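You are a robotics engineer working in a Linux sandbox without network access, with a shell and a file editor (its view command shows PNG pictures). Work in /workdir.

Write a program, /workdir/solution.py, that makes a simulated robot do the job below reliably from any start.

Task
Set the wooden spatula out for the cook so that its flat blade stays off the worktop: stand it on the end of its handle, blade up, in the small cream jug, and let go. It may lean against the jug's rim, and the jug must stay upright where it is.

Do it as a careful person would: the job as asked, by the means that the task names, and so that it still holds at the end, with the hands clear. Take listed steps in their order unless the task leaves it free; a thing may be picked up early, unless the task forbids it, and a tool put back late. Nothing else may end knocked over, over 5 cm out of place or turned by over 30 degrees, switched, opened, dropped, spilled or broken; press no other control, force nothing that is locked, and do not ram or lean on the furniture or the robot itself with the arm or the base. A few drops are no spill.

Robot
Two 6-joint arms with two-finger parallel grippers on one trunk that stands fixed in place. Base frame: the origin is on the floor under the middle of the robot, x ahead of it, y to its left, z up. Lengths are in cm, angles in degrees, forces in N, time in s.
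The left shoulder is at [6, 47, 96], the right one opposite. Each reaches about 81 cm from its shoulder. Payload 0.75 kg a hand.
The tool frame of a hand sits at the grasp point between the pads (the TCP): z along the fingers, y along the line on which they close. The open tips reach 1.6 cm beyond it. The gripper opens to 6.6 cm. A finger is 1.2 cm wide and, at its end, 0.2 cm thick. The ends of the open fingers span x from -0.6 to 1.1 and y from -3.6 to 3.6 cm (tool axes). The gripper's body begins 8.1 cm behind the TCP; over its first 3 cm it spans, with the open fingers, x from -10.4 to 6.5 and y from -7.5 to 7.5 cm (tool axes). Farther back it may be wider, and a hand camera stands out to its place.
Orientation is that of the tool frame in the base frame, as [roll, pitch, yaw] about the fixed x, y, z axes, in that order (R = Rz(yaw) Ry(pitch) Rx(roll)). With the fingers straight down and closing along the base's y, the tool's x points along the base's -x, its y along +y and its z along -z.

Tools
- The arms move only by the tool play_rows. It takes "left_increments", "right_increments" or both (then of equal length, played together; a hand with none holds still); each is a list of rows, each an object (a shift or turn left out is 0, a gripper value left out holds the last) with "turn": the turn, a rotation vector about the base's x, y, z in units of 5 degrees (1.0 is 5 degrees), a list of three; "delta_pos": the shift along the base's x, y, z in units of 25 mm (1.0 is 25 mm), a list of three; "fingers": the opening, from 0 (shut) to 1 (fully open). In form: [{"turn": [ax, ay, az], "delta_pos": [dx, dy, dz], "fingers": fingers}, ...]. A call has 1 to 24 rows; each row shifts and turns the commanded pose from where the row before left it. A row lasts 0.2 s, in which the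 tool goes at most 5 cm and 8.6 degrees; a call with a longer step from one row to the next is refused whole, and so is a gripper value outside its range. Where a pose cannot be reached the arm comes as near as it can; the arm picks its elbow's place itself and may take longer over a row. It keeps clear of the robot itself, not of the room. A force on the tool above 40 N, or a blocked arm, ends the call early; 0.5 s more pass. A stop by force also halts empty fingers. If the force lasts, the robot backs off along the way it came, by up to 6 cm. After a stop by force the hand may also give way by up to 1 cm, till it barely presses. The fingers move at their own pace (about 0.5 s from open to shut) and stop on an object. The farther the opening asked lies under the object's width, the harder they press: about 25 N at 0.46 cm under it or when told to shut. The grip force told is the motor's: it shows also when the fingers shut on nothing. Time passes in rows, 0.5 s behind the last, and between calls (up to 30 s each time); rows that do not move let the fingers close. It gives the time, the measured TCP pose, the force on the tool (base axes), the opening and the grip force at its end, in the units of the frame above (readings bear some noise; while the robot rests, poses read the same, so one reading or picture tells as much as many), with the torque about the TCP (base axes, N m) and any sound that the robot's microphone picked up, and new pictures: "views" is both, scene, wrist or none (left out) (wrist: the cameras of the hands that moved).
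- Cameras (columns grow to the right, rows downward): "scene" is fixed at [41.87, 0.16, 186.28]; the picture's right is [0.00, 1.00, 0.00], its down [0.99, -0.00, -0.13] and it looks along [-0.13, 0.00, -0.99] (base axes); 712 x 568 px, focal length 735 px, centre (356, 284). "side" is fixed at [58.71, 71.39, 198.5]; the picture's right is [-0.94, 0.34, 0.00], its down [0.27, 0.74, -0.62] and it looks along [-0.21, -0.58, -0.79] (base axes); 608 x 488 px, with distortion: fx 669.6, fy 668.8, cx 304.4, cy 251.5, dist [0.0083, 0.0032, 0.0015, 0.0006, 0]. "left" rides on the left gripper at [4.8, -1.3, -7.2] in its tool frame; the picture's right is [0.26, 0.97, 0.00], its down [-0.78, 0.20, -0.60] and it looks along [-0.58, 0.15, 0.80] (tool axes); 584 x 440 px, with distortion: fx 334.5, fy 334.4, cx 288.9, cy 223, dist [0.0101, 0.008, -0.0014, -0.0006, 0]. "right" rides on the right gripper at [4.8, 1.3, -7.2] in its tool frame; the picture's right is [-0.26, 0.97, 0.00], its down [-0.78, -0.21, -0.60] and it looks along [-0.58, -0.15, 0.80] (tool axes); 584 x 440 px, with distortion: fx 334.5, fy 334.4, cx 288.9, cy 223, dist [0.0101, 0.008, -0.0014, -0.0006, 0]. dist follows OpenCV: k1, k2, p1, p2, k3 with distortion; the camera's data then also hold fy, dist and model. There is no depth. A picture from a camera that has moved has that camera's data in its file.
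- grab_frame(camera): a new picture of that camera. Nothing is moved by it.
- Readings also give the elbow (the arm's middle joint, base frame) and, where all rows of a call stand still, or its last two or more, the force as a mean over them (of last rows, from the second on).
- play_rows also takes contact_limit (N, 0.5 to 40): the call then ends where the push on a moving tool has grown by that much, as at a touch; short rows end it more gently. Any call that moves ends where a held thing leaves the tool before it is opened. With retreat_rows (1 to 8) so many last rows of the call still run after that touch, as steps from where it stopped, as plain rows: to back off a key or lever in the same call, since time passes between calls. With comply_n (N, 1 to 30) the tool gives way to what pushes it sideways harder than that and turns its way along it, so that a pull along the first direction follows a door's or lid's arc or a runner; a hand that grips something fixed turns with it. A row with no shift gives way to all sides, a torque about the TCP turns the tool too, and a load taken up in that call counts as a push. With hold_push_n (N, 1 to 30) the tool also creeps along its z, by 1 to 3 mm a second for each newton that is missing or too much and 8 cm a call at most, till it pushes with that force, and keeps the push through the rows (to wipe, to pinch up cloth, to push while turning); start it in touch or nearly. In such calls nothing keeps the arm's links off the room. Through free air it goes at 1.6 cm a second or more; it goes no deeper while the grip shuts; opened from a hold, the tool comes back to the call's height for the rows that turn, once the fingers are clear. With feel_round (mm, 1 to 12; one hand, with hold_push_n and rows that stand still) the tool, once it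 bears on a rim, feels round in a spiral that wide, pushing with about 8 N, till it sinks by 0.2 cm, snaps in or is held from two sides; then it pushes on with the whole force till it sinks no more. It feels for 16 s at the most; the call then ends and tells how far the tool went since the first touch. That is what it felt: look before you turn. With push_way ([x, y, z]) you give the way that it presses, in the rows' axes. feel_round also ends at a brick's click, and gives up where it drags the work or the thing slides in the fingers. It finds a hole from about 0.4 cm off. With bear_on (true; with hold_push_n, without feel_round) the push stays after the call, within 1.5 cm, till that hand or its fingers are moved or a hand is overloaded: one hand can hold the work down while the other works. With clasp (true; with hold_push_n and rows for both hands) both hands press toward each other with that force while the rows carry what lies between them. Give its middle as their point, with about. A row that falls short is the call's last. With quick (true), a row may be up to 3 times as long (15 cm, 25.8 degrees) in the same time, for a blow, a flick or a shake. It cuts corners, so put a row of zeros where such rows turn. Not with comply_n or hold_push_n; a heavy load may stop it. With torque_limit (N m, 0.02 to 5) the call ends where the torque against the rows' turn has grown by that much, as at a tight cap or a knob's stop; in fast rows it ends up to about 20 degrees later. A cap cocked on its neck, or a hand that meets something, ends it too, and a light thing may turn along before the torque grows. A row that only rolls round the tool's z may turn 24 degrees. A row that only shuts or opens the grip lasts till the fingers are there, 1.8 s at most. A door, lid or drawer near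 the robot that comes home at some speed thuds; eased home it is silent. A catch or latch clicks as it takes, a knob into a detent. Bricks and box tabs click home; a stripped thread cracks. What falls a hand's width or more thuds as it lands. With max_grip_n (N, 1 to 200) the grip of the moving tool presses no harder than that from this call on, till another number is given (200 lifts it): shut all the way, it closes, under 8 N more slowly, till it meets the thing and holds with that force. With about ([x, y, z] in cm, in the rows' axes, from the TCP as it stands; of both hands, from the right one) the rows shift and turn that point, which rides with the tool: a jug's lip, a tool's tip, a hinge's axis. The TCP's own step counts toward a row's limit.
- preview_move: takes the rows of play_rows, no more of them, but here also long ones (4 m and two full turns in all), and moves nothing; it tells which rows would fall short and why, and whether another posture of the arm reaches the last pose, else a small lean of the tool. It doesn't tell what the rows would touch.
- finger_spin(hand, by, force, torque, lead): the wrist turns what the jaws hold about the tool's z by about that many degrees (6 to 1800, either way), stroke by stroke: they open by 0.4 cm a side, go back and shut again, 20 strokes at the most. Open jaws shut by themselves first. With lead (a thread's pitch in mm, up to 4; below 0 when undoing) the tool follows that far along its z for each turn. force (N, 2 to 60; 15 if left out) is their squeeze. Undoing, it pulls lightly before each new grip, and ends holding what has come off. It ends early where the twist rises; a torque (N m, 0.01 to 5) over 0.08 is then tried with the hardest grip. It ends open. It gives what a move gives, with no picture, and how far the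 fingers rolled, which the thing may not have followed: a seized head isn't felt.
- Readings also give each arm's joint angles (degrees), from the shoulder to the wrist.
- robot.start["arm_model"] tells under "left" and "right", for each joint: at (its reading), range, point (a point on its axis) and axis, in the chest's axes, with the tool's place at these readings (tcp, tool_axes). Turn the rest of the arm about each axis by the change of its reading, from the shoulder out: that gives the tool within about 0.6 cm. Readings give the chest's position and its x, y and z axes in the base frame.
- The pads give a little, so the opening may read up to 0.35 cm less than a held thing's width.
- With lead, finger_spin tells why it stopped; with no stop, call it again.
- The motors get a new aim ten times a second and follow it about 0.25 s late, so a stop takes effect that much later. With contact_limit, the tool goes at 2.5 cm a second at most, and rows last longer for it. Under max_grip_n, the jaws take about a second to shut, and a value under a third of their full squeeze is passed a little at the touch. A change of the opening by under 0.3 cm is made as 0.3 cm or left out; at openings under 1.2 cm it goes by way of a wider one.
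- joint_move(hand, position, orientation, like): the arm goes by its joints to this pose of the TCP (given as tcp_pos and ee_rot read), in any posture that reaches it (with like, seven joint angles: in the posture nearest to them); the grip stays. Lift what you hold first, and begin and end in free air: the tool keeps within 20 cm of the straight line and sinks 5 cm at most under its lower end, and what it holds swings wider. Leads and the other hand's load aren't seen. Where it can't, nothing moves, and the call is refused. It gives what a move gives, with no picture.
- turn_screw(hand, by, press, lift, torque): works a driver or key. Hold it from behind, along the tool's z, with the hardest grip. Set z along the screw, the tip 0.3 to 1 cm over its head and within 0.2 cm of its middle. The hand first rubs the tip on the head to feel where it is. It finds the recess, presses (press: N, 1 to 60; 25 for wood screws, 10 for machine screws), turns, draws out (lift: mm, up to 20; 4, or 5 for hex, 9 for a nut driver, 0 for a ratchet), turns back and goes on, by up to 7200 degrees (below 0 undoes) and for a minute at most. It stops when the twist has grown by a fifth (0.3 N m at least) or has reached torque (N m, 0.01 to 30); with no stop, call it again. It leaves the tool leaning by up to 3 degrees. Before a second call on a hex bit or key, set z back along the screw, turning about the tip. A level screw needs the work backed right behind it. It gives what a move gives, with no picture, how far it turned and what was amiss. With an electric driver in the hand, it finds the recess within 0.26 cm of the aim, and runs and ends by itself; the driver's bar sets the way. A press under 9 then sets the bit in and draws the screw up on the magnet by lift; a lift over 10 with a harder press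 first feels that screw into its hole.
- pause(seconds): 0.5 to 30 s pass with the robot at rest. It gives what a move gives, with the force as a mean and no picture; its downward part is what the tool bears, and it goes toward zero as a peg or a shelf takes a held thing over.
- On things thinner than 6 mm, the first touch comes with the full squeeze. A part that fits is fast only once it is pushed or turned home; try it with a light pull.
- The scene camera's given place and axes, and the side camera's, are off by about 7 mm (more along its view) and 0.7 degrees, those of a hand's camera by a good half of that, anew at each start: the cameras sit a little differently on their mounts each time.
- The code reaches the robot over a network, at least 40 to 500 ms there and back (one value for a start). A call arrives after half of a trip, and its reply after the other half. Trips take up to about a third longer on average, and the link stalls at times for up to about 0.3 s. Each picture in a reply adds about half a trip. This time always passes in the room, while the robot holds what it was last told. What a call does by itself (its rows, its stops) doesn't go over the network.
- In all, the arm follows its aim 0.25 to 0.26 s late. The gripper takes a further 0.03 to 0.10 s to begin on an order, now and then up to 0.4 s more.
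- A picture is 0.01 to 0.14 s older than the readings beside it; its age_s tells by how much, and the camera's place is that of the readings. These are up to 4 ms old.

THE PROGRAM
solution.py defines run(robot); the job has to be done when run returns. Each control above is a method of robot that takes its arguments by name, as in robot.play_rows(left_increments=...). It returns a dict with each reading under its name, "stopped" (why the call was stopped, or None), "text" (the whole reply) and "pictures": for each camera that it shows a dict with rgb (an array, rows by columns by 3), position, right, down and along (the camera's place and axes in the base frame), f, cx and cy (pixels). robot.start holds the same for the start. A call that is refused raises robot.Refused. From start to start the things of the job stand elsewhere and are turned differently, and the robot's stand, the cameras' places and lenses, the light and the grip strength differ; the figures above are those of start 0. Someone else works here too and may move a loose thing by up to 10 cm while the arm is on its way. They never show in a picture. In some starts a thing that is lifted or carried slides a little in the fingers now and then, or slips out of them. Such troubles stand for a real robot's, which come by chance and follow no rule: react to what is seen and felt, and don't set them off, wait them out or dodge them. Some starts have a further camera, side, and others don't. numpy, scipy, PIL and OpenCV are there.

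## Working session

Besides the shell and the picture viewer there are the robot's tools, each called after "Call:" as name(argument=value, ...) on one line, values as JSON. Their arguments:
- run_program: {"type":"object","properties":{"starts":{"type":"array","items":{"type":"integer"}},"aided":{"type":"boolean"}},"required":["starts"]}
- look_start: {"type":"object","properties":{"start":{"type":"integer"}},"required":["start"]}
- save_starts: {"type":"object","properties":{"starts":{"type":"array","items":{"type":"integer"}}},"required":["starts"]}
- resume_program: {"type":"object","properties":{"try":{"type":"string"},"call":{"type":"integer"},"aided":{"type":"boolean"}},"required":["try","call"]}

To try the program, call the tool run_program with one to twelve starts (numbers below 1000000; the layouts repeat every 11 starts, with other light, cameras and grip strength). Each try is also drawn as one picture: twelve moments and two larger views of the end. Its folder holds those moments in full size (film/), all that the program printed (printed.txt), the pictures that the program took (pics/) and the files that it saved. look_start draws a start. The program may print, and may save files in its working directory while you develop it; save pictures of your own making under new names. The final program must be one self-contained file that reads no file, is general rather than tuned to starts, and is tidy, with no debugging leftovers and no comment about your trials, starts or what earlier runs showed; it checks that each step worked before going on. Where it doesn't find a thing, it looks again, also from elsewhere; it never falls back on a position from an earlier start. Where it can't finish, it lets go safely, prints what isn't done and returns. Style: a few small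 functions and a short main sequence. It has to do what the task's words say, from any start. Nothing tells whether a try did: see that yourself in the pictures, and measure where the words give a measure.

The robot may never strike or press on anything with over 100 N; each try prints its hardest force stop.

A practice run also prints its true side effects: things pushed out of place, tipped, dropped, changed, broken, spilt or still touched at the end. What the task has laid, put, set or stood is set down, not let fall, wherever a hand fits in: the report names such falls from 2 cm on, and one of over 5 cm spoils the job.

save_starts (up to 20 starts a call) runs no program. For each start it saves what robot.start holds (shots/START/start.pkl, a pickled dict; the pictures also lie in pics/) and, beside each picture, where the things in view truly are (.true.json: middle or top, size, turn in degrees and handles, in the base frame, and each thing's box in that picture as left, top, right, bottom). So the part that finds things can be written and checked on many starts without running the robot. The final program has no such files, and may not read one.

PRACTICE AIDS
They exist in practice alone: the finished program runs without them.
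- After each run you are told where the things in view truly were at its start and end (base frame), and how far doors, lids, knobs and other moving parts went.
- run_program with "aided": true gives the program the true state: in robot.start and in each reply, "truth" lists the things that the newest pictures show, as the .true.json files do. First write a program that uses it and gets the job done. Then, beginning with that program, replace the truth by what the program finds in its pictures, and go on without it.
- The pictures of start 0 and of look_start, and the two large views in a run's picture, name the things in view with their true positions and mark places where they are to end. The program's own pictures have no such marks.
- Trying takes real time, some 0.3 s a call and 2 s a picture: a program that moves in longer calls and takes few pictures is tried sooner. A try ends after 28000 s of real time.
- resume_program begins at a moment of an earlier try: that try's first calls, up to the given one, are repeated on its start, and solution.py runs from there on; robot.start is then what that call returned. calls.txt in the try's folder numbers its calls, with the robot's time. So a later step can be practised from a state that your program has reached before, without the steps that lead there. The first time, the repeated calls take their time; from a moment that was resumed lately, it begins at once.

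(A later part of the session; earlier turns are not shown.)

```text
truly, at the end (base frame, cm): wooden spatula middle [36.6, -8.2, 106.3], turned 96.0 degrees; milk jug top [36.8, -13.0, 93.1], turned -95.0 degrees; milk jug middle [36.7, -14.8, 97.3], turned -95.0 degrees; grey-blue bowl middle [70.0, -32.6, 96.5], turned -90.0 degrees; clear clip box middle [69.0, -9.6, 96.9], turned -90.0 degrees; kitchen scale tare button middle [63.9, -62.1, 94.2], slid to -0.0 (shut 0.0, open 0.2)
truly, parts that move: cutlery drawer slides from 0 (shut) to 420 (open) mm: 0 at the start, 0 to 0 on the way, 0 at the end; kitchen scale tare button slides from 0 (shut) to 2 (open) mm: -0 at the start, -0 to -0 on the way, -0 at the end
gap=6.6 F=[-1.2, -0.2, -0.4] q=[ -7 -14  95  37 108 -82]  
      t=126.3 r p=[ 13.79 -12.69 122.24] err=[ 0.1 -0.4  0.6] gap=6.6 F=[-0.1, -11.3, -12.3] q=[ 88  -3  64 -19 105  78]  
   jug [0.59, 0.54] [ 35.74 -12.52 101.86]
   handle 3.6 [ 35.45 -10.08 107.85] [-0.01  0.16  0.99]
      t=131.5 l p=[ 36.09  -9.18 109.61] err=[0.  0.2 0.3] gap=6.6 F=[-0.6, -0.1, 0.6] q=[ 53  23  88 121  33  53]  
      t=135.6 l p=[ 33.67  10.15 111.47] err=[ 0.3 -0.3 -0.8] gap=6.6 F=[9.4, -10.5, -2.6] q=[ 35  -5 122 109  50  57]  
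   jug [0.62, 0.57] [ 36.12 -12.47 101.53]
   handle 4.15 [ 34.56  -7.66 107.23] [-0.11  0.46  0.88]
      t=138.3 r p=[ 13.76 -12.45 122.35] err=[ 0.1 -0.2  0.7] gap=6.6 F=[-0.4, -5.5, -4.4] q=[ 88  -3  64 -19 106  78]  
      t=143.9 r p=[ 31.9  -38.91 115.34] err=[-0.  -0.3  0.6] gap=6.6 F=[-1.6, 2.4, 2.4] q=[ -7 -14  95  37 108 -82]  
   jug [0.51, 0.47] [ 37.62 -12.18 103.34]
   handle 4.35 [ 36.78 -12.03 110.71] [-0.05  0.01  1.  ]
Done: the spatula stands in the jug.
............................................................................................................................................................................................................................................................................................................................................................................................................................................................................................................................................................................................................................................................................................................................................................................................................................................................................................................................................................................................................................................................................................................................................................................................................................................................................................................................................................................................................................................................................................................................................................

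start 117: the program ran to its end; ended at 167 s after 73 calls; force stops 0; side effects: none; picture: runs/011_start117/film.png
truly, at the start (base frame, cm): wooden spatula middle [49.7, 18.5, 92.9], turned 89.0 degrees; milk jug top [48.7, -3.8, 93.1], turned -106.0 degrees; milk jug middle [48.2, -5.5, 97.3], turned -106.0 degrees
truly, at the end (base frame, cm): wooden spatula middle [48.3, -8.0, 106.6], turned -92.0 degrees; milk jug top [48.7, -3.8, 93.1], turned -106.0 degrees; milk jug middle [48.2, -5.5, 97.3], turned -106.0 degrees; clear clip box middle [70.7, 3.0, 96.9], turned -90.0 degrees; grey-blue bowl middle [71.7, -20.0, 96.5], turned -90.0 degrees; kitchen scale tare button middle [65.6, -49.5, 94.2], slid to -0.0 (shut 0.0, open 0.2); kitchen scale middle [74.2, -44.0, 93.2], turned -90.0 degrees; small baking tray middle [75.2, 34.0, 93.5], turned -88.0 degrees
truly, parts that move: kitchen scale tare button slides from 0 (shut) to 2 (open) mm: -0 at the start, -0 to -0 on the way, -0 at the end; cutlery drawer slides from 0 (shut) to 420 (open) mm: 0 at the start, 0 to 0 on the way, 0 at the end; front lid clip turns from 0 (shut) to 90 (open) degrees: 0 at the start, 0 to 0 on the way, 0 at the end; left lid clip turns from 0 (shut) to 90 (open) degrees: 0 at the start, 0 to 0 on the way, 0 at the end
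F=[-3.4, 0.0, 0.1] q=[  8  11  66  38 102 -67]  
      t=147.5 r p=[ 23.83  -3.54 118.96] err=[-0.2 -0.3  0.6] gap=6.59 F=[-0.5, -4.5, -0.5] q=[ 77  15  50 -23  96  68]  
   jug [0.54, 0.5] [ 47.75  -5.7  101.24]
   handle 4.14 [ 47.32  -8.24 107.86] [-0.03 -0.2   0.98]
      t=153.1 l p=[ 47.47  -5.68 110.66] err=[-0.2  0.1 -0. ] gap=6.58 F=[0.1, -1.1, 5.2] q=[ 41  32  67  88  39 -94]  
      t=157.6 l p=[ 44.67  13.7  112.49] err=[ 0.7 -0.2 -1.2] gap=6.58 F=[16.8, -8.5, 0.0] q=[  21    7  101   91   58 -104]  
   jug [0.55, 0.51] [ 47.74  -5.8  101.24]
   handle 4.38 [ 46.54 -10.18 107.36] [-0.08 -0.38  0.92]
      t=160.9 r p=[ 23.82  -3.34 118.73] err=[-0.2 -0.1  0.4] gap=6.59 F=[-0.6, -5.6, -2.9] q=[ 77  15  50 -23  96  68]  
      t=166.4 r p=[ 44.22 -29.79 115.63] err=[-0.1 -0.3  0.9] gap=6.59 F=[-0.4, -0.1, 4.5] q=[  8  11  65  38 103 -67]  
   jug [0.5, 0.46] [ 48.52  -4.23 103.2 ]
   handle 4.33 [ 49.88  -4.5  110.47] [ 0.17 -0.03  0.98]
Done: the spatula stands in the jug.
.........................................................................................................................................................................................................................................................................................................................................................................................................................................................................................................................................................................................................................................................................................................................................................................................................................................................................................................................................................................................................................................................................................................................................................................................................................................................................................................................................................................................................................................................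...................................................................................................

start 118: the program ran to its end; ended at 150 s after 76 calls; force stops 0; side effects: none; picture: runs/011_start118/film.png
truly, at the start (base frame, cm): wooden spatula middle [43.2, 25.6, 92.9], turned 115.0 degrees; milk jug top [47.1, -5.4, 93.1], turned 64.0 degrees; milk jug middle [47.9, -3.8, 97.3], turned 64.0 degrees; kitchen scale tare button middle [63.9, -54.3, 94.2], slid to -0.0 (shut 0.0, open 0.2); small baking tray middle [73.5, 29.2, 93.5], turned -88.0 degrees
truly, at the end (base frame, cm): wooden spatula middle [48.3, -9.5, 106.6], turned -70.0 degrees; milk jug top [47.1, -5.4, 93.1], turned 64.0 degrees; milk jug middle [47.9, -3.8, 97.3], turned 64.0 degrees; grey-blue bowl middle [70.0, -24.8, 96.5], turned -90.0 degrees; clear clip box middle [69.0, -1.8, 96.9], turned -90.0 degrees; small baking tray middle [73.5, 29.2, 93.5], turned -88.0 degrees; kitchen scale middle [72.5, -48.8, 93.2], turned -90.0 degrees
truly, parts that move: kitchen scale tare button slides from 0 (shut) to 2 (open) mm: -0 at the start, -0 to -0 on the way, -0 at the end; cutlery drawer slides from 0 (shut) to 420 (open) mm: 0 at the start, 0 to 0 on the way, 0 at the end; front lid clip turns from 0 (shut) to 90 (open) degrees: 0 at the start, 0 to 0 on the way, 0 at the end
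-0.6, 0.9] q=[  7   7  72  37 100 -69]  
      t=132.6 r p=[ 22.78  -4.17 118.15] err=[ 0.  -0.3 -0.2] gap=6.59 F=[-2.2, -11.5, -5.7] q=[ 79  13  54 -24  96  70]  
   jug [0.52, 0.48] [ 46.18  -4.05 101.43]
   handle 3.95 [ 46.13  -5.15 108.25] [-0.   -0.12  0.99]
      t=137.5 l p=[ 48.04  -4.47 109.93] err=[ 0.   0.1 -0.2] gap=6.56 F=[-2.0, 2.4, 3.1] q=[  39   33   72  105   44 -110]  
      t=141.6 l p=[ 45.33  14.88 111.93] err=[ 0.6 -0.3 -1.2] gap=6.56 F=[15.9, -7.8, -0.9] q=[  19   10  104  101   64 -114]  
   jug [0.54, 0.49] [ 46.57  -4.05 101.11]
   handle 4.29 [ 45.55  -8.84 107.  ] [-0.06 -0.41  0.91]
      t=144.3 r p=[ 22.73  -4.03 118.11] err=[-0.  -0.1 -0.2] gap=6.59 F=[-1.7, -9.7, -5.4] q=[ 79  13  54 -24  96  70]  
      t=149.4 r p=[ 43.03 -30.21 115.08] err=[-0.  -0.   0.4] gap=6.59 F=[0.6, 1.2, 6.7] q=[  7   7  71  37 100 -69]  
   jug [0.63, 0.59] [ 48.84  -3.82 104.49]
   handle 4.52 [ 52.19  -4.83 111.12] [ 0.31 -0.09  0.95]
Done: the spatula stands in the jug.
.........................................................................................................................................................................................................................................................................................................................................................................................................................................................................................................................................................................................................................................................................................................................................................................................................................................................................................................................................................................................................................................................................................................................................................................................................................................................................................................................................................................................................................................................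...................................................................................................

start 119: the program ran to its end; ended at 178 s after 82 calls; force stops 0; side effects: none; picture: runs/011_start119/film.png
truly, at the start (base frame, cm): wooden spatula middle [40.3, 13.4, 92.9], turned -68.0 degrees; milk jug middle [47.0, -12.4, 97.3], turned -124.0 degrees; clear clip box middle [69.0, -7.3, 96.9], turned -90.0 degrees
truly, at the end (base frame, cm): wooden spatula middle [50.0, -14.6, 106.7], turned -68.0 degrees; milk jug top [48.0, -10.9, 93.1], turned -124.0 degrees; milk jug middle [47.0, -12.4, 97.3], turned -124.0 degrees; clear clip box middle [69.0, -7.3, 96.9], turned -90.0 degrees; small baking tray middle [73.5, 23.7, 93.5], turned -88.0 degrees; grey-blue bowl middle [70.0, -30.3, 96.5], turned -90.0 degrees; kitchen scale tare button middle [63.9, -59.8, 94.2], slid to -0.0 (shut 0.0, open 0.2); front lid clip middle [82.5, -9.3, 92.9], turned to 0.0 degrees (shut 0.0, open 90.0)
truly, parts that move: cutlery drawer slides from 0 (shut) to 420 (open) mm: 0 at the start, 0 to 0 on the way, 0 at the end; front lid clip turns from 0 (shut) to 90 (open) degrees: 0 at the start, 0 to 0 on the way, 0 at the end; left lid clip turns from 0 (shut) to 90 (open) degrees: 0 at the start, 0 to 0 on the way, 0 at the end; kitchen scale tare button slides from 0 (shut) to 2 (open) mm: -0 at the start, -0 to -0 on the way, -0 at the end
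.8, -0.5, -0.8] q=[  5   2  68  31 108 -57]  
      t=160.0 r p=[ 23.81  -6.28 118.67] err=[-0.2 -0.2  0.3] gap=6.6 F=[-2.5, -12.4, -8.4] q=[ 78  11  55 -26  99  77]  
   jug [0.56, 0.52] [ 46.34  -8.54 102.47]
   handle 3.94 [ 46.16  -9.62 109.29] [-0.02 -0.11  0.99]
      t=165.9 l p=[ 49.17 -11.33 110.13] err=[-0.   0.1  0.4] gap=6.55 F=[-2.5, 1.4, -0.9] q=[ 43  48  47 102  41 -98]  
      t=170.1 l p=[ 47.18   8.07 111.18] err=[ 0.5 -0.4 -1.6] gap=6.55 F=[16.1, -10.0, -2.3] q=[  26   20   94  107   61 -112]  
   jug [0.58, 0.53] [ 46.35  -8.48 102.46]
   handle 4.32 [ 45.46 -11.81 109.12] [-0.07 -0.3   0.95]
      t=172.8 r p=[ 23.79  -6.12 118.6 ] err=[-0.2 -0.   0.3] gap=6.6 F=[-0.5, -7.3, -3.0] q=[ 78  12  55 -26  99  77]  
      t=177.8 r p=[ 39.8  -34.18 119.01] err=[-0.3 -0.1  0.7] gap=6.6 F=[-8.6, 0.5, -5.6] q=[  5   2  68  31 108 -57]  
   jug [0.58, 0.53] [ 48.14  -9.87 105.15]
   handle 4.28 [ 52.38 -12.11 111.17] [ 0.35 -0.16  0.92]
Done: the spatula stands in the jug.
.........................................................................................................................................................................................................................................................................................................................................................................................................................................................................................................................................................................................................................................................................................................................................................................................................................................................................................................................................................................................................................................................................................................................................................................................................................................................................................................................................................................................................................................................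...................................................................................................

start 120: the program ran to its end; ended at 333 s after 150 calls; force stops 0; side effects: none; picture: runs/011_start120/film.png
truly, at the start (base frame, cm): wooden spatula middle [52.2, 12.1, 92.9], turned -94.0 degrees; milk jug middle [39.0, -17.5, 97.3], turned 142.0 degrees; hob two zone key middle [43.9, 100.0, 92.9], slid to -0.0 (shut 0.0, open 0.2); oven function knob middle [33.9, 83.7, 74.9], turned to 135.0 degrees (shut 0.0, open 315.0); hob one zone key middle [43.9, 104.0, 92.9], slid to -0.0 (shut 0.0, open 0.2)
truly, at the end (base frame, cm): wooden spatula middle [40.6, -14.4, 106.7], turned 96.0 degrees; milk jug top [40.4, -18.6, 93.1], turned 142.0 degrees; milk jug middle [39.0, -17.5, 97.3], turned 142.0 degrees; clear clip box middle [69.0, -7.3, 96.9], turned -90.0 degrees; small baking tray middle [73.5, 23.7, 93.5], turned -88.0 degrees; grey-blue bowl middle [70.0, -30.3, 96.5], turned -90.0 degrees
truly, parts that move: hob two zone key slides from 0 (shut) to 2 (open) mm: -0 at the start, -0 to -0 on the way, -0 at the end; oven function knob turns from 0 (shut) to 315 (open) degrees: 135 at the start, 135 to 135 on the way, 135 at the end; hob one zone key slides from 0 (shut) to 2 (open) mm: -0 at the start, -0 to -0 on the way, -0 at the end; front lid clip turns from 0 (shut) to 90 (open) degrees: 0 at the start, 0 to 0 on the way, 0 at the end; left lid clip turns from 0 (shut) to 90 (open) degrees: 0 at the start, 0 to 0 on the way, 0 at the end; cutlery drawer slides from 0 (shut) to 420 (open) mm: 0 at the start, 0 to 0 on the way, 0 at the end
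6.6 F=[-1.8, 1.0, -1.2] q=[-20 -16  96  37 109 -84]  
      t=314.8 r p=[ 18.22 -15.36 122.31] err=[-0.3 -0.4  0.6] gap=6.6 F=[-1.5, -7.9, -5.0] q=[ 80  -5  67 -20 106  80]  
   jug [0.55, 0.52] [ 38.23 -18.14 103.02]
   handle 4.45 [ 38.32 -16.   110.19] [0.01 0.14 0.99]
      t=319.7 l p=[ 41.94 -13.83 112.01] err=[ 0.2 -0.1  0.5] gap=6.55 F=[1.2, -0.6, 2.9] q=[ 51  37  59  92  30 -91]  
      t=323.9 l p=[ 39.86   5.62 114.1 ] err=[ 0.7 -0.5 -0.4] gap=6.55 F=[13.0, -11.2, 0.1] q=[  35    6  102  100   47 -106]  
   jug [0.57, 0.53] [ 38.22 -18.13 103.02]
   handle 4.36 [ 37.7  -13.65 109.13] [-0.02  0.4   0.92]
      t=326.7 r p=[ 18.22 -15.22 122.29] err=[-0.3 -0.2  0.6] gap=6.6 F=[-1.0, -3.9, -4.0] q=[ 80  -5  66 -20 106  80]  
      t=332.4 r p=[ 31.65 -44.21 115.46] err=[-0.3 -0.1  0.8] gap=6.6 F=[1.8, 1.1, 5.9] q=[-20 -16  96  37 109 -84]  
   jug [0.56, 0.51] [ 41.18 -19.15 104.34]
   handle 4.13 [ 39.76 -18.68 111.6 ] [-0.15  0.05  0.99]
Done: the spatula stands in the jug.
.........................................................................................................................................................................................................................................................................................................................................................................................................................................................................................................................................................................................................................................................................................................................................................................................................................................................................................................................................................................................................................................................................................................................................................................................................................................................................................................................................................................................................................................................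...................................................................................................
```

```bash
cd /workdir && cat dev/main.py
```

```text
"""Stand the wooden spatula, handle down, in the cream jug.

One hand picks the spatula up and turns it upright over the jug. The other hand's camera sights the handle's end
against the jug's mouth from two sides, so that the errors of the arms and cameras cancel.
Lengths are in cm, angles in degrees. The spatula's frame lies at the end of its handle, x toward the blade.
"""
import contextlib
import itertools
from collections import namedtuple

import cv2
import numpy as np
from scipy.spatial.transform import Rotation

UP = np.array([0.0, 0.0, 1.0])
TOP = 92.3                  # the worktop
RIM = TOP + 10.0            # the jug's rim
DEPTH = 9.2                 # from the rim to the jug's floor
LENGTH, HALF_THICK = 29.7, 0.55
TRAVEL_Z = RIM + 6.0        # above the things on the worktop, with room for the arm's sag
HOVERS = 8, 4, 5.5, 3.5, 5, 4, 6   # heights of the handle's end over the rim, each with another background
ATTEMPTS = 16
HAND = np.array([[0, 3.6, 1.6], [0, -3.6, 1.6], [6.5, 0, -7], [6.5, 0, -11], [-10.4, 0, -8.1], [-10.4, 0, -12],
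                 [2, 7.5, -8.1], [2, -7.5, -8.1], [-2, 7.5, -8.1], [-2, -7.5, -8.1], [4, 0, -20], [-4, 0, -20]])
SPATULA_ENDS = np.array([[0, 0, 0], [LENGTH, 3, 0], [LENGTH, -3, 0]])

Pose = namedtuple("Pose", "p R")


class Setback(Exception):
    """A step did not work: the job begins again with a new look."""


class Impasse(Exception):
    """Nothing is left to try."""


# ---------------------------------------------------------------- geometry

def turn(axes, *degrees):
    return Rotation.from_euler(axes, np.squeeze(degrees), degrees=True).as_matrix()


def spin(vector):
    return Rotation.from_rotvec(vector, degrees=True).as_matrix()


def twist(R):
    return Rotation.from_matrix(R).as_rotvec(degrees=True)


def unit(v):
    return v / np.linalg.norm(v)


def bearing(v):
    return np.degrees(np.arctan2(v[1], v[0]))


def apart(a, b):
    """Distance as seen from above."""
    return np.linalg.norm((a - b)[..., :2], axis=-1)


def place(pose, points):
    return pose.p + points @ pose.R.T


def compose(a, b):
    return Pose(place(a, b.p), a.R @ b.R)


def inverse(a):
    return Pose(-a.R.T @ a.p, a.R.T)


# ---------------------------------------------------------------- seeing

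def rings(sections):
    """A body's cross sections, from (place along its x axis, half width, half thickness)."""
    angle = np.linspace(0, 2 * np.pi, 24, endpoint=False)
    return np.array([np.c_[np.full(24, x), w * np.cos(angle), t * np.sin(angle)] for x, w, t in sections])


SPATULA = rings([(0, .1, .1), (.25, .6, .35), (.8, .92, .5), (2, .97, .55), (3, .85, .55), (3.8, .64, .55),
                 (22.3, .55, .5), (23, 1, .35), (24.6, 2.55, .25), (25.4, 2.85, .2), (29.3, 2.85, .15), (LENGTH, 1, .1)])
JUG = rings([(height - 10, r, r) for height, r in
             [(.15, 2.95), (1, 3.2), (2.2, 3.62), (3.5, 3.75), (5, 3.57), (6.5, 3.23), (8, 3), (9, 3), (9.8, 3.1)]])
STANDING = turn("Y", -90)
BLUR = 0.5                  # how much longer the handle looks than it is


class Picture:
    """A camera's picture, as a wood tone (yellowness) and a brightness, both measured against its dark, neutral parts."""

    def __init__(self, robot, name):
        self.camera = robot.grab_frame(camera=name)["pictures"][name]
        self.eye = self.camera["position"]
        rgb = self.camera["rgb"].astype(np.float32)
        level = rgb.sum(2)
        low, high = np.percentile(level, [15, 55])
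        _, green, blue = np.moveaxis(rgb / (rgb[(level >= low) & (level <= high)].mean(0) + 1e-3), -1, 0)
        self.wood, self.light = 1.5 * (green - blue) / (green + blue + 1), np.log(green + 0.5) / 4

    def sample(self, tone, points):
        """The tone where a grid of points shows, NaN outside the picture."""
        c = self.camera
        seen = (points - self.eye) @ np.array([c["right"], c["down"], c["along"]]).T
        x, y = np.moveaxis(seen[..., :2] / np.maximum(seen[..., 2:], 1e-3), -1, 0).clip(-3, 3)
        k1, k2, p1, p2, _ = c.get("dist", np.zeros(5))
        r = x * x + y * y
        gain = 1 + k1 * r + k2 * r * r
        u = c["cx"] + c["f"] * (x * gain + 2 * p1 * x * y + p2 * (r + 2 * x * x))
        v = c["cy"] + c.get("fy", c["f"]) * (y * gain + 2 * p2 * x * y + p1 * (r + 2 * y * y))
        return cv2.remap(tone, u.astype(np.float32), v.astype(np.float32), cv2.INTER_LINEAR, borderValue=np.nan)

    def facing(self, point):
        """The plane through a point that faces the camera."""
        normal = unit(self.eye - point)
        across = unit(np.cross(UP, normal))
        return Pose(point, np.c_[across, np.cross(normal, across), normal])

    def match(self, tone, body, poses, plane, reach, cell):
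        """Slide the body's outline, in each of the poses, over the plane. Gives the best fit (0 to 1) and its pose."""
        eye = place(inverse(plane), self.eye)
        bodies = np.array([place(compose(inverse(plane), pose), body) for pose in poses])
        outlines = (eye + (bodies - eye) * eye[2] / (eye[2] - bodies[..., 2:]))[..., :2] / cell
        size, steps = int(np.abs(outlines).max()) + 5, np.round(np.ones(2) * reach / cell).astype(int)
        u, v = np.meshgrid(*[np.arange(-n, n + 1) * cell for n in steps + size])
        edges = slopes(self.sample(tone, place(plane, np.dstack([u, v, 0 * u]))))
        edges /= cv2.dilate(np.linalg.norm(edges, axis=2), np.ones((5, 5)))[..., None] + 0.015
        fits = []
        for pose, outline in zip(poses, outlines):
            _, fit, _, at = cv2.minMaxLoc(cv2.matchTemplate(edges, stencil(outline, size), cv2.TM_CCORR))
            fits.append((fit, Pose(pose.p + plane.R[:, :2] @ (at - steps) * cell, pose.R)))
        return best(fits)


def best(scored):
    return max(scored, key=lambda item: item[0])


def slopes(image):
    return np.nan_to_num(np.dstack(np.gradient(cv2.GaussianBlur(image, (0, 0), 1.0))))


def stencil(outline, size):
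    fine = np.zeros((6 * size + 3, 6 * size + 3), np.float32)
    for pair in zip(outline, outline[1:]):
        hull = cv2.convexHull(np.round((np.concatenate(pair) + size) * 3 + 1).astype(np.int32))
        cv2.fillConvexPoly(fine, hull, 1.0)
    slope = slopes(cv2.resize(fine, (2 * size + 1, 2 * size + 1), interpolation=cv2.INTER_AREA))
    return slope * 0.32 / np.sum(slope ** 2)


def find_spatula(picture, around, reach, yaws):
    """The spatula as it lies on the worktop."""
    body, middle = SPATULA - [LENGTH / 2, 0, 0], np.r_[around[:2], TOP + HALF_THICK]
    for cell in (0.35, 0.2):
        poses = [Pose(middle, turn("Z", yaw)) for yaw in yaws]
        fit, (middle, R) = picture.match(picture.wood, body, poses, Pose(middle, np.eye(3)), reach, cell)
        reach, yaws = 1.5, bearing(R[:, 0]) + np.arange(-3, 3.1, 0.75)
    return fit, Pose(middle - LENGTH / 2 * R[:, 0], R)


def find_jug(picture, around):
    """The middle of the mouth of a jug that stands on the worktop near a place."""
    mouth = np.r_[around[:2], RIM]
    for reach, cell in ((8, 0.3), (2, 0.2)):
        fit, (mouth, _) = picture.match(picture.light, JUG, [Pose(mouth, STANDING)], Pose(mouth, np.eye(3)), reach, cell)
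    return fit, mouth


def sight_jug(picture, expected):
    """The jug's mouth as a hand's camera sees it, placed by its direction and size."""
    fits = []
    for first_reach in (4, 13):
        mouth = expected
        for reach, depth, cell in ((first_reach, first_reach * 0.7, 0.25), (2, 4.5, 0.15), (1, 1.5, 0.1)):
            plane = picture.facing(mouth)
            poses = [Pose(mouth + d * plane.R[:, 2], STANDING) for d in np.linspace(-depth, depth, 7)]
            fit, (mouth, _) = picture.match(picture.light, JUG, poses, plane, reach, cell)
        fits.append((fit - first_reach / 200, mouth))
    fit, mouth = best(fits)
    debug("   jug", [round(f[0], 2) for f in fits], mouth)
    if fit < 0.3:
        raise Setback("the jug is not in sight")
    return mouth


def find_handle(picture, start, way, reach, length):
    """Follow a bar of wood that passes within reach of `start` and runs roughly that way.

    Gives a score that grows with the length seen, the bar's end and its direction. Depth is not measured."""
    normal, cell, flank = unit(picture.eye - start), 0.1, 17
    side = reach + flank * cell
    u, v = np.meshgrid(np.arange(-side, side, cell), np.arange(0, length, cell))
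    bars = []
    for angle in range(-45, 46):
        along = spin(angle * normal) @ way
        points = start + u[..., None] * unit(np.cross(along, normal)) + v[..., None] * along
        tone = cv2.blur(np.nan_to_num(picture.sample(picture.wood, points)), (11, 1))
        ridge = tone[:, flank:-flank] - np.maximum(tone[:, :-2 * flank], tone[:, 2 * flank:])
        score = np.cumsum(np.tanh(ridge / 0.1) - 0.4, axis=0) * cell
        row, column = np.unravel_index(score.argmax(), score.shape)
        bars.append((score.max(), points[row, column + flank] - BLUR * along, along))
    debug("   handle", *best(bars))
    return best(bars)


def agreed(sightings):
    """The place on which the cameras agree best, or None. A sighting is (camera, fit, points)."""
    groups = []
    for _, _, here in sightings:
        near = sorted((s for s in sightings if apart(s[2], here).max() < 6), key=lambda s: s[1])
        _, fits, points = zip(*{s[0]: s for s in near}.values())
        weights = np.maximum(np.array(fits) - 0.25, 1e-6)
        groups.append((weights.sum(), np.average(points, axis=0, weights=weights)))
    support, points = best(groups)
    debug("   support", round(support, 2), [(round(s[1], 2), s[2].round(1).tolist()) for s in sightings if s[1] > 0.4])
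    return points if support > 0.4 else None


# ---------------------------------------------------------------- moving

class Arm:
    """One arm. `aim` is the commanded pose of its tool, `pose` the measured one, and `grasp` the tool's pose in the
    frame of the spatula while it holds that."""

    WRIST_ZERO = turn("Y", 90)

    def __init__(self, robot, name, other=None):
        self.robot, self.name, self.grasp = robot, name, None
        model = robot.start["arm_model"][name]
        shoulder, elbow, wrist = np.array(model["point"])[[1, 3, 5]]
        self.shoulder = shoulder + robot.start["chest position"]
        self.side = np.sign(self.shoulder[1])
        self.upper, self.fore, self.hand = map(np.linalg.norm, (elbow - shoulder, wrist - elbow, model["tcp"] - wrist))
        self.read(robot.start)
        self.aim = self.pose
        camera = robot.start["pictures"][name]
        self.eye, self.gaze = place(inverse(self.pose), camera["position"]), self.pose.R.T @ camera["along"]
        self.other = other or Arm(robot, "right", self)

    def read(self, reply):
        self.pose = Pose(np.array(reply[self.name + "_tcp_pos"]), turn("xyz", *reply[self.name + "_ee_rot"]))
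        self.gap = reply[self.name + "_finger_gap"]

    def joints(self, pose):
        """Waist, upper arm's pitch, elbow and the three wrist angles that give a pose."""
        wrist = pose.p - self.hand * pose.R[:, 2] - self.shoulder
        far = np.linalg.norm(wrist)
        elbow = np.arccos(np.clip((far ** 2 - self.upper ** 2 - self.fore ** 2) / (2 * self.upper * self.fore), -1, 1))
        pitch = -np.arcsin(wrist[2] / far) - np.arctan2(self.fore * np.sin(elbow), self.upper + self.fore * np.cos(elbow))
        q = np.r_[bearing(wrist), np.degrees([pitch, elbow])]
        in_forearm = turn("ZY", q[0], q[1] + q[2]).T @ pose.R @ self.WRIST_ZERO.T
        return np.r_[q, Rotation.from_matrix(in_forearm).as_euler("XYX", degrees=True)]

    def pose_at(self, q):
        upper, fore = turn("ZY", q[0], q[1]), turn("ZY", q[0], q[1] + q[2])
        R = fore @ turn("XYX", *q[3:]) @ self.WRIST_ZERO
        return Pose(self.shoulder + self.upper * upper[:, 0] + self.fore * fore[:, 0] + self.hand * R[:, 2], R)

    def strain(self, pose):
        """0 for an easy pose, more near the joints' limits and straight postures, infinite out of reach."""
        waist, pitch, elbow, roll, bend, wrist = self.joints(pose)
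        room = np.array([130 - abs(waist), -12 - pitch, pitch + 150, elbow - 15, 150 - elbow,
                         170 - abs(roll), bend - 12, 122 - bend, 170 - abs(wrist)])
        return np.inf if room.min() <= 0 else np.sum(np.clip(1 - room / 25, 0, 1) ** 2)

    def looking_at(self, target, azimuth, elevation, distance):
        """The pose in which this hand's camera sees the target from that side."""
        ray = -turn("ZY", azimuth, -elevation)[:, 0]
        R = Rotation.align_vectors([ray, UP], [self.gaze, [-1, 0, 0]], weights=[np.inf, 1])[0].as_matrix()
        return Pose(target - distance * ray - R @ self.eye, R)

    def spatula(self, tool=None):
        """The held spatula's pose, by the readings or with the tool in another pose."""
        return compose(tool or self.pose, inverse(self.grasp))

    def play(self, rows):
        try:
            reply = self.robot.play_rows(**{self.name + "_increments": rows})
        except self.robot.Refused as refusal:
            raise Impasse(refusal)
        for arm in (self, self.other):
            arm.read(reply)
        if reply["stopped"]:
            self.aim = self.pose
        debug_move(self, reply)
        for arm in (self, self.other):
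            if arm.grasp and arm.gap < 0.4:
                arm.grasp = None
                raise Setback("the spatula slipped out of the fingers")
        if reply["stopped"]:
            raise Setback(reply["stopped"])

    def grip(self, *openings):
        self.play([{"fingers": opening} for opening in openings] + [{}])

    def follow(self, poses):
        for first in range(0, len(poses), 24):
            rows = []
            for pose in poses[first:first + 24]:
                rows.append({"delta_pos": ((pose.p - self.aim.p) / 2.5).tolist(),
                             "turn": (twist(pose.R @ self.aim.R.T) / 5).tolist()})
                self.aim = pose
            self.play(rows)

    def shift(self, by):
        steps = np.linspace(0, 1, int(np.linalg.norm(by) / 1.2) + 2)[1:]
        self.follow([Pose(self.aim.p + by * s, self.aim.R) for s in steps])

    def swing(self, postures):
        poses = [self.aim]
        for a, b in zip([self.joints(self.aim)] + postures, postures):
            for q in np.linspace(a, b, int(np.abs(b - a).max() * 2) + 2):
                pose = self.pose_at(q)
                if np.linalg.norm(pose.p - poses[-1].p) > 2.5 or np.linalg.norm(twist(pose.R @ poses[-1].R.T)) > 5:
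                    poses.append(pose)
        self.follow(poses[1:] + [self.pose_at(postures[-1])])

    def cleared(self, q, height, mouth=None):
        """The posture, raised until hand and load are above that height and folded until they are off the jug."""
        points = np.r_[HAND, place(inverse(self.grasp), SPATULA_ENDS)] if self.grasp else HAND
        while q[1] > -150:
            now = place(self.pose_at(q), points)
            if now[:, 2].min() < height:
< truncated lines 330-340 >
... The move ends downward: the shoulder lags far more when it rises."""
        q = self.cleared(self.joints(goal), height)
        way = [self.cleared(w, TRAVEL_Z, around) for w in np.linspace(self.joints(self.aim), q, 16)]
        way[-1][1] = min(way[-1][1], q[1] - 7)
        self.swing([self.cleared(self.joints(self.aim), TRAVEL_Z)])
        self.swing(way + [q])

    def look_from(self, view, mouth):
        if np.linalg.norm(view.p - self.aim.p) > 0.1:
            self.travel(view, around=mouth)
        return Picture(self.robot, self.name)

    def sink(self, goal):
        """Lower the hand by the shoulder alone until it is held up, then ease off. Gives its height over the goal."""
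        while self.pose.p[2] - self.aim.p[2] < 1.4:
            if self.aim.p[2] < goal.p[2] - 4:
                raise Setback("the hand touches nothing where it should")
            self.swing([self.joints(self.aim) + [0, 0.6, 0, 0, 0, 0]])
        debug("   touched", self.pose.p[2] - goal.p[2])
        self.swing([self.joints(self.aim) - [0, 1, 0, 0, 0, 0]])
        return self.pose.p[2] - goal.p[2]


# ---------------------------------------------------------------- planning

def hold(along, tilt, flip):
    """The tool's pose in the spatula's frame: fingertips on the worktop, the hand tilted toward the blade."""
    R = turn("Y", 180 + tilt) @ turn("Z", flip)
    return Pose(np.array([along, 0, 0]) - (1.6 - HALF_THICK) * R[:, 2], R)


def standing(mouth, heading, lean):
    """The spatula's pose on the jug's floor, leaning back against that heading."""
    R = turn("ZY", heading, -90 - lean)
    return Pose(mouth - DEPTH * UP - (R[:, 0] - UP) * DEPTH / 3, R)


def crowding(pose, mouth):
    """0 where the gripper's body is well clear of jug and worktop, infinite where it may touch."""
    points = place(pose, HAND[2:])
    room = min(np.maximum(apart(points, mouth) - 8, points[:, 2] - RIM).min(), points[:, 2].min() - TOP - 2)
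    return np.inf if room < 0.5 else np.clip(1 - room / 4, 0, 1) ** 2


def cheapest(options):
    return min(options, key=lambda option: option[0])


def plan_entry(arm, grasp, mouth):
    """The easiest heading and lean in which to stand the spatula in the jug. The lean lets it settle on the rim."""
    options = []
    for swerve, lean in itertools.product(range(-60, 61, 10), (-8, 8)):
        stance = bearing(mouth - arm.shoulder) + swerve, lean
        pose = compose(standing(mouth, *stance), grasp)
        effort = np.abs(arm.joints(pose)[[3, 5]]).sum() / 1000 + abs(swerve) / 200
        in_the_way = max(0, swerve * arm.side) / 30
        options.append((arm.strain(pose) + crowding(pose, mouth) + effort + in_the_way, stance))
    return cheapest(options)


def grasp_options(arms, alongs, tilts):
    return [((tilt / 35) ** 2 + abs(along - 18) / 10 + flip / 600, arm, hold(along, tilt, flip))
            for arm, along, tilt, flip in itertools.product(arms, alongs, tilts, (0, 180))]


def entry_options(arms, mouth):
    """The grasps from which the spatula can go into the jug."""
    options = [(cost + plan_entry(arm, grasp, mouth)[0], arm, grasp)
               for cost, arm, grasp in grasp_options(arms, (16, 18), range(-20, 21, 10))]
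    return [option for option in options if np.isfinite(option[0])]


def plan_grasp(options, spatula, mouth):
    """The easiest of the options for a spatula that lies there; its cost is infinite if none reaches it."""
    poses = [compose(spatula, grasp) for _, _, grasp in options]
    return cheapest([(np.inf, None, None)] + [(cost + arm.strain(pose) + crowding(pose, mouth), arm, grasp)
                                              for (cost, arm, grasp), pose in zip(options, poses)])


def plan_spot(arm, scene):
    """The best bare spot on which the arm can lay the spatula down for a new grasp."""
    options, spots = entry_options((arm, arm.other), scene.mouth), [(np.inf, scene.spatula)]
    for x, y, yaw in itertools.product(range(36, 53, 4), range(-18, 37, 6), range(0, 360, 20)):
        R = turn("Z", yaw)
        spot = Pose(np.array([x, y, TOP + HALF_THICK]) - LENGTH / 2 * R[:, 0], R)
        pose = compose(spot, arm.grasp)
        cost = arm.strain(pose) + crowding(pose, scene.mouth)
        if np.isfinite(cost) and scene.is_bare(spot):
            effort = np.abs(arm.joints(pose) - arm.joints(arm.aim)).max() / 300
            spots.append((cost + effort + min(plan_grasp(options, spot, scene.mouth)[0], 50), spot))
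    debug("   spot", cheapest(spots))
    return cheapest(spots)[1]


def plan_views(helper, held, mouth):
    """Two poses from which the free hand sees the jug from different sides, clear of the holding hand."""
    sides = {}
    for azimuth, elevation, distance in itertools.product(range(0, 360, 10), (20, 28, 36), (37, 43, 50)):
        pose = helper.looking_at(mouth + 3 * UP, azimuth, elevation, distance)
        room = np.linalg.norm(place(pose, HAND)[:, None] - place(held, HAND), axis=2).min()
        cost = helper.strain(pose) + max(0, 3 - room / 5) ** 2 + distance / 40 - elevation / 60
        if room > 9 and cost < sides.get(azimuth, (np.inf,))[0]:
            sides[azimuth] = cost, pose, (azimuth, elevation, distance)
    pairs = [(sides[a][0] + sides[b][0] + 4 * np.cos(np.radians(a - b)) ** 2, [sides[a][1], sides[b][1]], sides[a][2], sides[b][2])
             for a, b in itertools.combinations(sides, 2) if abs(np.sin(np.radians(a - b))) > 0.45]
    if not pairs:
        raise Setback("the free hand cannot see the jug from two sides")
    debug("   views", cheapest(pairs)[2:])
    return sorted(cheapest(pairs)[1], key=lambda pose: -np.linalg.norm(pose.p - helper.aim.p))


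# ---------------------------------------------------------------- the job

LOOKOUTS = [(15, 125, 40, 45), (5, 150, 35, 40), (35, 165, 45, 36)]


class Scene:
    """Where the spatula last lay and where the jug's mouth is, with the pictures that showed them."""

    def __init__(self):
        self.spatula, self.mouth, self.pictures = None, None, []

    def stand_back(self, arms, lookout=LOOKOUTS[0]):
        y, azimuth, elevation, distance = lookout
        for arm in arms:
            view = arm.looking_at(np.array([45, arm.side * y, TOP]), arm.side * azimuth, elevation, distance)
            arm.travel(view, around=None if arm.grasp else self.mouth)

    def survey(self, robot, arms):
        """Find the jug, and the spatula unless it is held, with all cameras and from one lookout after another."""
        spatulas, jugs, self.pictures = [], [], []
        held = any(arm.grasp for arm in arms)
        for lookout in LOOKOUTS:
            self.stand_back(arms, lookout)
            for name in robot.start["pictures"]:
                self.pictures.append(picture := Picture(robot, name))
                source = (name, lookout) if name in ("left", "right") else name
                fit, spatula = find_spatula(picture, np.array([48, 5]), (24, 48), range(0, 360, 4))
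                spatulas.append((source, fit, place(spatula, np.array([[0, 0, 0], [LENGTH, 0, 0]]))))
                for tile in itertools.product((32, 46, 60), range(-42, 43, 14)):
                    jugs.append((source, *find_jug(picture, np.array(tile))))
            ends, mouth = agreed(spatulas), agreed(jugs)
            if mouth is not None and (held or ends is not None):
                self.mouth = mouth
                if not held:
                    self.spatula = Pose(ends[0], turn("Z", bearing(ends[1] - ends[0])))
                return
        raise Impasse("the %s is not in sight" % ("jug" if mouth is None else "spatula"))

    def is_bare(self, spot):
        """Whether a spot is clear of the jug and showed nothing but dark worktop or the spatula itself."""
        points = place(spot, np.dstack(np.meshgrid(np.arange(-1, LENGTH + 2), np.arange(-4, 5), 0)))
        itself = (np.abs(place(inverse(self.spatula), points) - [LENGTH / 2, 0, 0]) < [19, 7, 1]).all(-1)
        light = np.array([picture.sample(picture.light, points) for picture in self.pictures])
        dark = (light < 0.22).sum(0) > (light >= 0.22).sum(0)
        return apart(points, self.mouth).min() > 10 and (dark | itself).all()


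def pick_up(arm, grasp, spatula):
    """Close in on the handle by the hand's own camera, feel for the worktop and shut the fingers."""
    arm.grip(1)
    arm.travel(compose(spatula, grasp), TOP + 9)
    for height in (3, 1.5):
        middle, yaws = place(spatula, np.array([LENGTH / 2, 0, 0])), bearing(spatula.R[:, 0]) + np.arange(-45, 46, 3)
        fit, seen = find_spatula(Picture(arm.robot, arm.name), middle, 13, yaws)
        goal = compose(seen, grasp)
        debug("   wrist", height, round(fit, 2), spatula.R.T @ (goal.p - compose(spatula, grasp).p), bearing(seen.R[:, 0]) - bearing(spatula.R[:, 0]))
        if fit < 0.15 or apart(goal.p, compose(spatula, grasp).p) > 1.5 + height or np.isinf(arm.strain(goal)):
            raise Setback("the spatula is not where it was seen")
        spatula = seen
        arm.swing([arm.cleared(arm.joints(goal), TOP + height)])
    arm.grip(0.6)
    arm.sink(goal)
    arm.grip(0)
    if not 0.6 < arm.gap < 1.5:
        arm.grip(0.6)
        raise Setback("the fingers did not shut on the handle")
    arm.grasp = grasp


def lay_down(arm, spot):
    goal = compose(spot, arm.grasp)
    arm.travel(goal, TOP + 3)
    if arm.sink(goal) > 2.5:
        raise Setback("the spatula does not reach the worktop")
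    arm.grasp = None
    arm.grip(0.3, 0.6)


def sight(arm, views, scene):
    """Measure the held spatula against the jug from two sides; correct the grasp and the jug's place by it.

    Gives how far the two views disagree."""
    held, across, gaps, normals = arm.spatula(), [], [], []
    pinch = place(held, np.array([arm.grasp.p[0], 0, 0]))
    views.reverse()
    for view in views:
        picture = arm.other.look_from(view, scene.mouth)
        score, end, way = find_handle(picture, pinch - 3 * held.R[:, 0], -held.R[:, 0], 7, 24)
        if score < 2.5:
            raise Setback("the spatula's handle is not in sight")
        ray = unit(end - picture.eye)
        across.append(np.eye(3) - np.outer(ray, ray))
        gaps.append(across[-1] @ (end - sight_jug(picture, scene.mouth)))
        normals.append(unit(np.cross(ray, way)))
    offset, misfit = np.linalg.lstsq(np.vstack(across), np.concatenate(gaps), rcond=None)[:2]
    axis = unit(np.linalg.solve(np.transpose(normals) @ normals + 0.02 * np.eye(3), held.R[:, 0]))
    debug("   sight", offset, "misfit", np.sqrt(misfit[0]), "axis", axis)
    debug_truth(arm, offset, axis)
    if misfit[0] > 2.5 ** 2:
        return np.inf
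    R = Rotation.align_vectors([axis], [held.R[:, 0]])[0].as_matrix() @ held.R
    end = pinch - axis * (pinch[2] - RIM - offset[2]) / axis[2]
    debug("   turned", twist(R @ held.R.T), "moved", end - offset - scene.mouth)
    arm.grasp, scene.mouth = compose(inverse(Pose(end, R)), arm.pose), end - offset
    debug("   L", arm.grasp.p)
    return np.sqrt(misfit[0])


def off_course(arm, goal):
    """How far the handle's end would miss its place in the jug if the shoulder alone lowered it now."""
    q = arm.joints(arm.pose)
    for _ in range(3):
        q[1] += np.degrees((arm.spatula(arm.pose_at(q)).p - goal.p)[2] / apart(goal.p, arm.shoulder))
    return arm.spatula(arm.pose_at(q)).p - goal.p


def line_up(arm, scene):
    """Bring the handle's end over the jug's mouth, until a sighting confirms it. Gives the goal and the views."""
    goal = None
    for height in HOVERS:
        if goal is None or shifted > 4 or np.isinf(arm.strain(compose(goal, arm.grasp))):
            cost, stance = plan_entry(arm, arm.grasp, scene.mouth)
            debug("   entry", cost, stance)
            if np.isinf(cost):
                raise Setback("this grasp does not reach into the jug")
            goal = standing(scene.mouth, *stance)
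            views = plan_views(arm.other, compose(goal, arm.grasp), scene.mouth)
        arm.travel(compose(goal, arm.grasp), RIM + height)
        debug("   hover", off_course(arm, goal))
        misfit = sight(arm, views, scene)
        goal = standing(scene.mouth, *stance)
        shifted = np.linalg.norm(off_course(arm, goal))
        debug("   off course", off_course(arm, goal))
        if height < HOVERS[0] and misfit < 1 and shifted < 0.9:
            return goal, views
    raise Setback("the handle does not line up with the jug")


def stands_in_jug(helper, views, mouth):
    """Whether the handle rises out of the jug's mouth, as seen from both sides."""
    views.reverse()
    pictures = (helper.look_from(view, mouth) for view in views)
    return all(find_handle(picture, sight_jug(picture, mouth), UP, 3, 8)[0] > 2 for picture in pictures)


def stand_in_jug(arm, scene):
    """Lower the held spatula into the jug, let go and draw the hand back. Tells whether it stands there."""
    for _ in range(3):
        goal, views = line_up(arm, scene)
        if arm.sink(compose(goal, arm.grasp)) < DEPTH / 2 and stands_in_jug(arm.other, views, scene.mouth):
            arm.grasp = None
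            arm.grip(*np.linspace(0.25, 1, 10))
            arm.shift(-20 * unit(arm.aim.R[:, 2] * [1, 1, 0]) + 3 * UP)
            return stands_in_jug(arm.other, views, scene.mouth)
    raise Setback("the spatula does not go into the jug")


def attempt(arms, scene):
    """Stand the spatula in the jug or, if no grasp allows that, lay it where one does. Tells whether the job is done."""
    arm = next((arm for arm in arms if arm.grasp), None)
    if not arm:
        cost, arm, grasp = plan_grasp(entry_options(arms, scene.mouth), scene.spatula, scene.mouth)
        debug("plan", cost, arm and arm.name, grasp and grasp.p, scene.spatula.p, bearing(scene.spatula.R[:, 0]), scene.mouth)
        if cost < 3:
            pick_up(arm, grasp, scene.spatula)
            return stand_in_jug(arm, scene)
        options = grasp_options(arms, range(10, 21, 2), range(-30, 31, 10))
        cost, arm, grasp = plan_grasp(options, scene.spatula, scene.mouth)
        if not arm:
            raise Impasse("the spatula is out of reach")
        pick_up(arm, grasp, scene.spatula)
    lay_down(arm, plan_spot(arm, scene))
    return False


def give_up(arms, scene):
    with contextlib.suppress(Setback, Impasse):
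        for arm in arms:
            if arm.grasp:
                lay_down(arm, plan_spot(arm, scene))
        scene.stand_back(arms)


def run(robot):
    left, scene = Arm(robot, "left"), Scene()
    arms = left, left.other
    for _ in range(ATTEMPTS):
        try:
            scene.survey(robot, arms)
            if attempt(arms, scene):
                print("Done: the spatula stands in the jug.")
                return
        except Setback as setback:
            print("Setback:", setback)
        except Impasse as impasse:
            print("Giving up:", impasse)
            break
    give_up(arms, scene)
    print("Not done: the spatula does not stand in the jug.")
```

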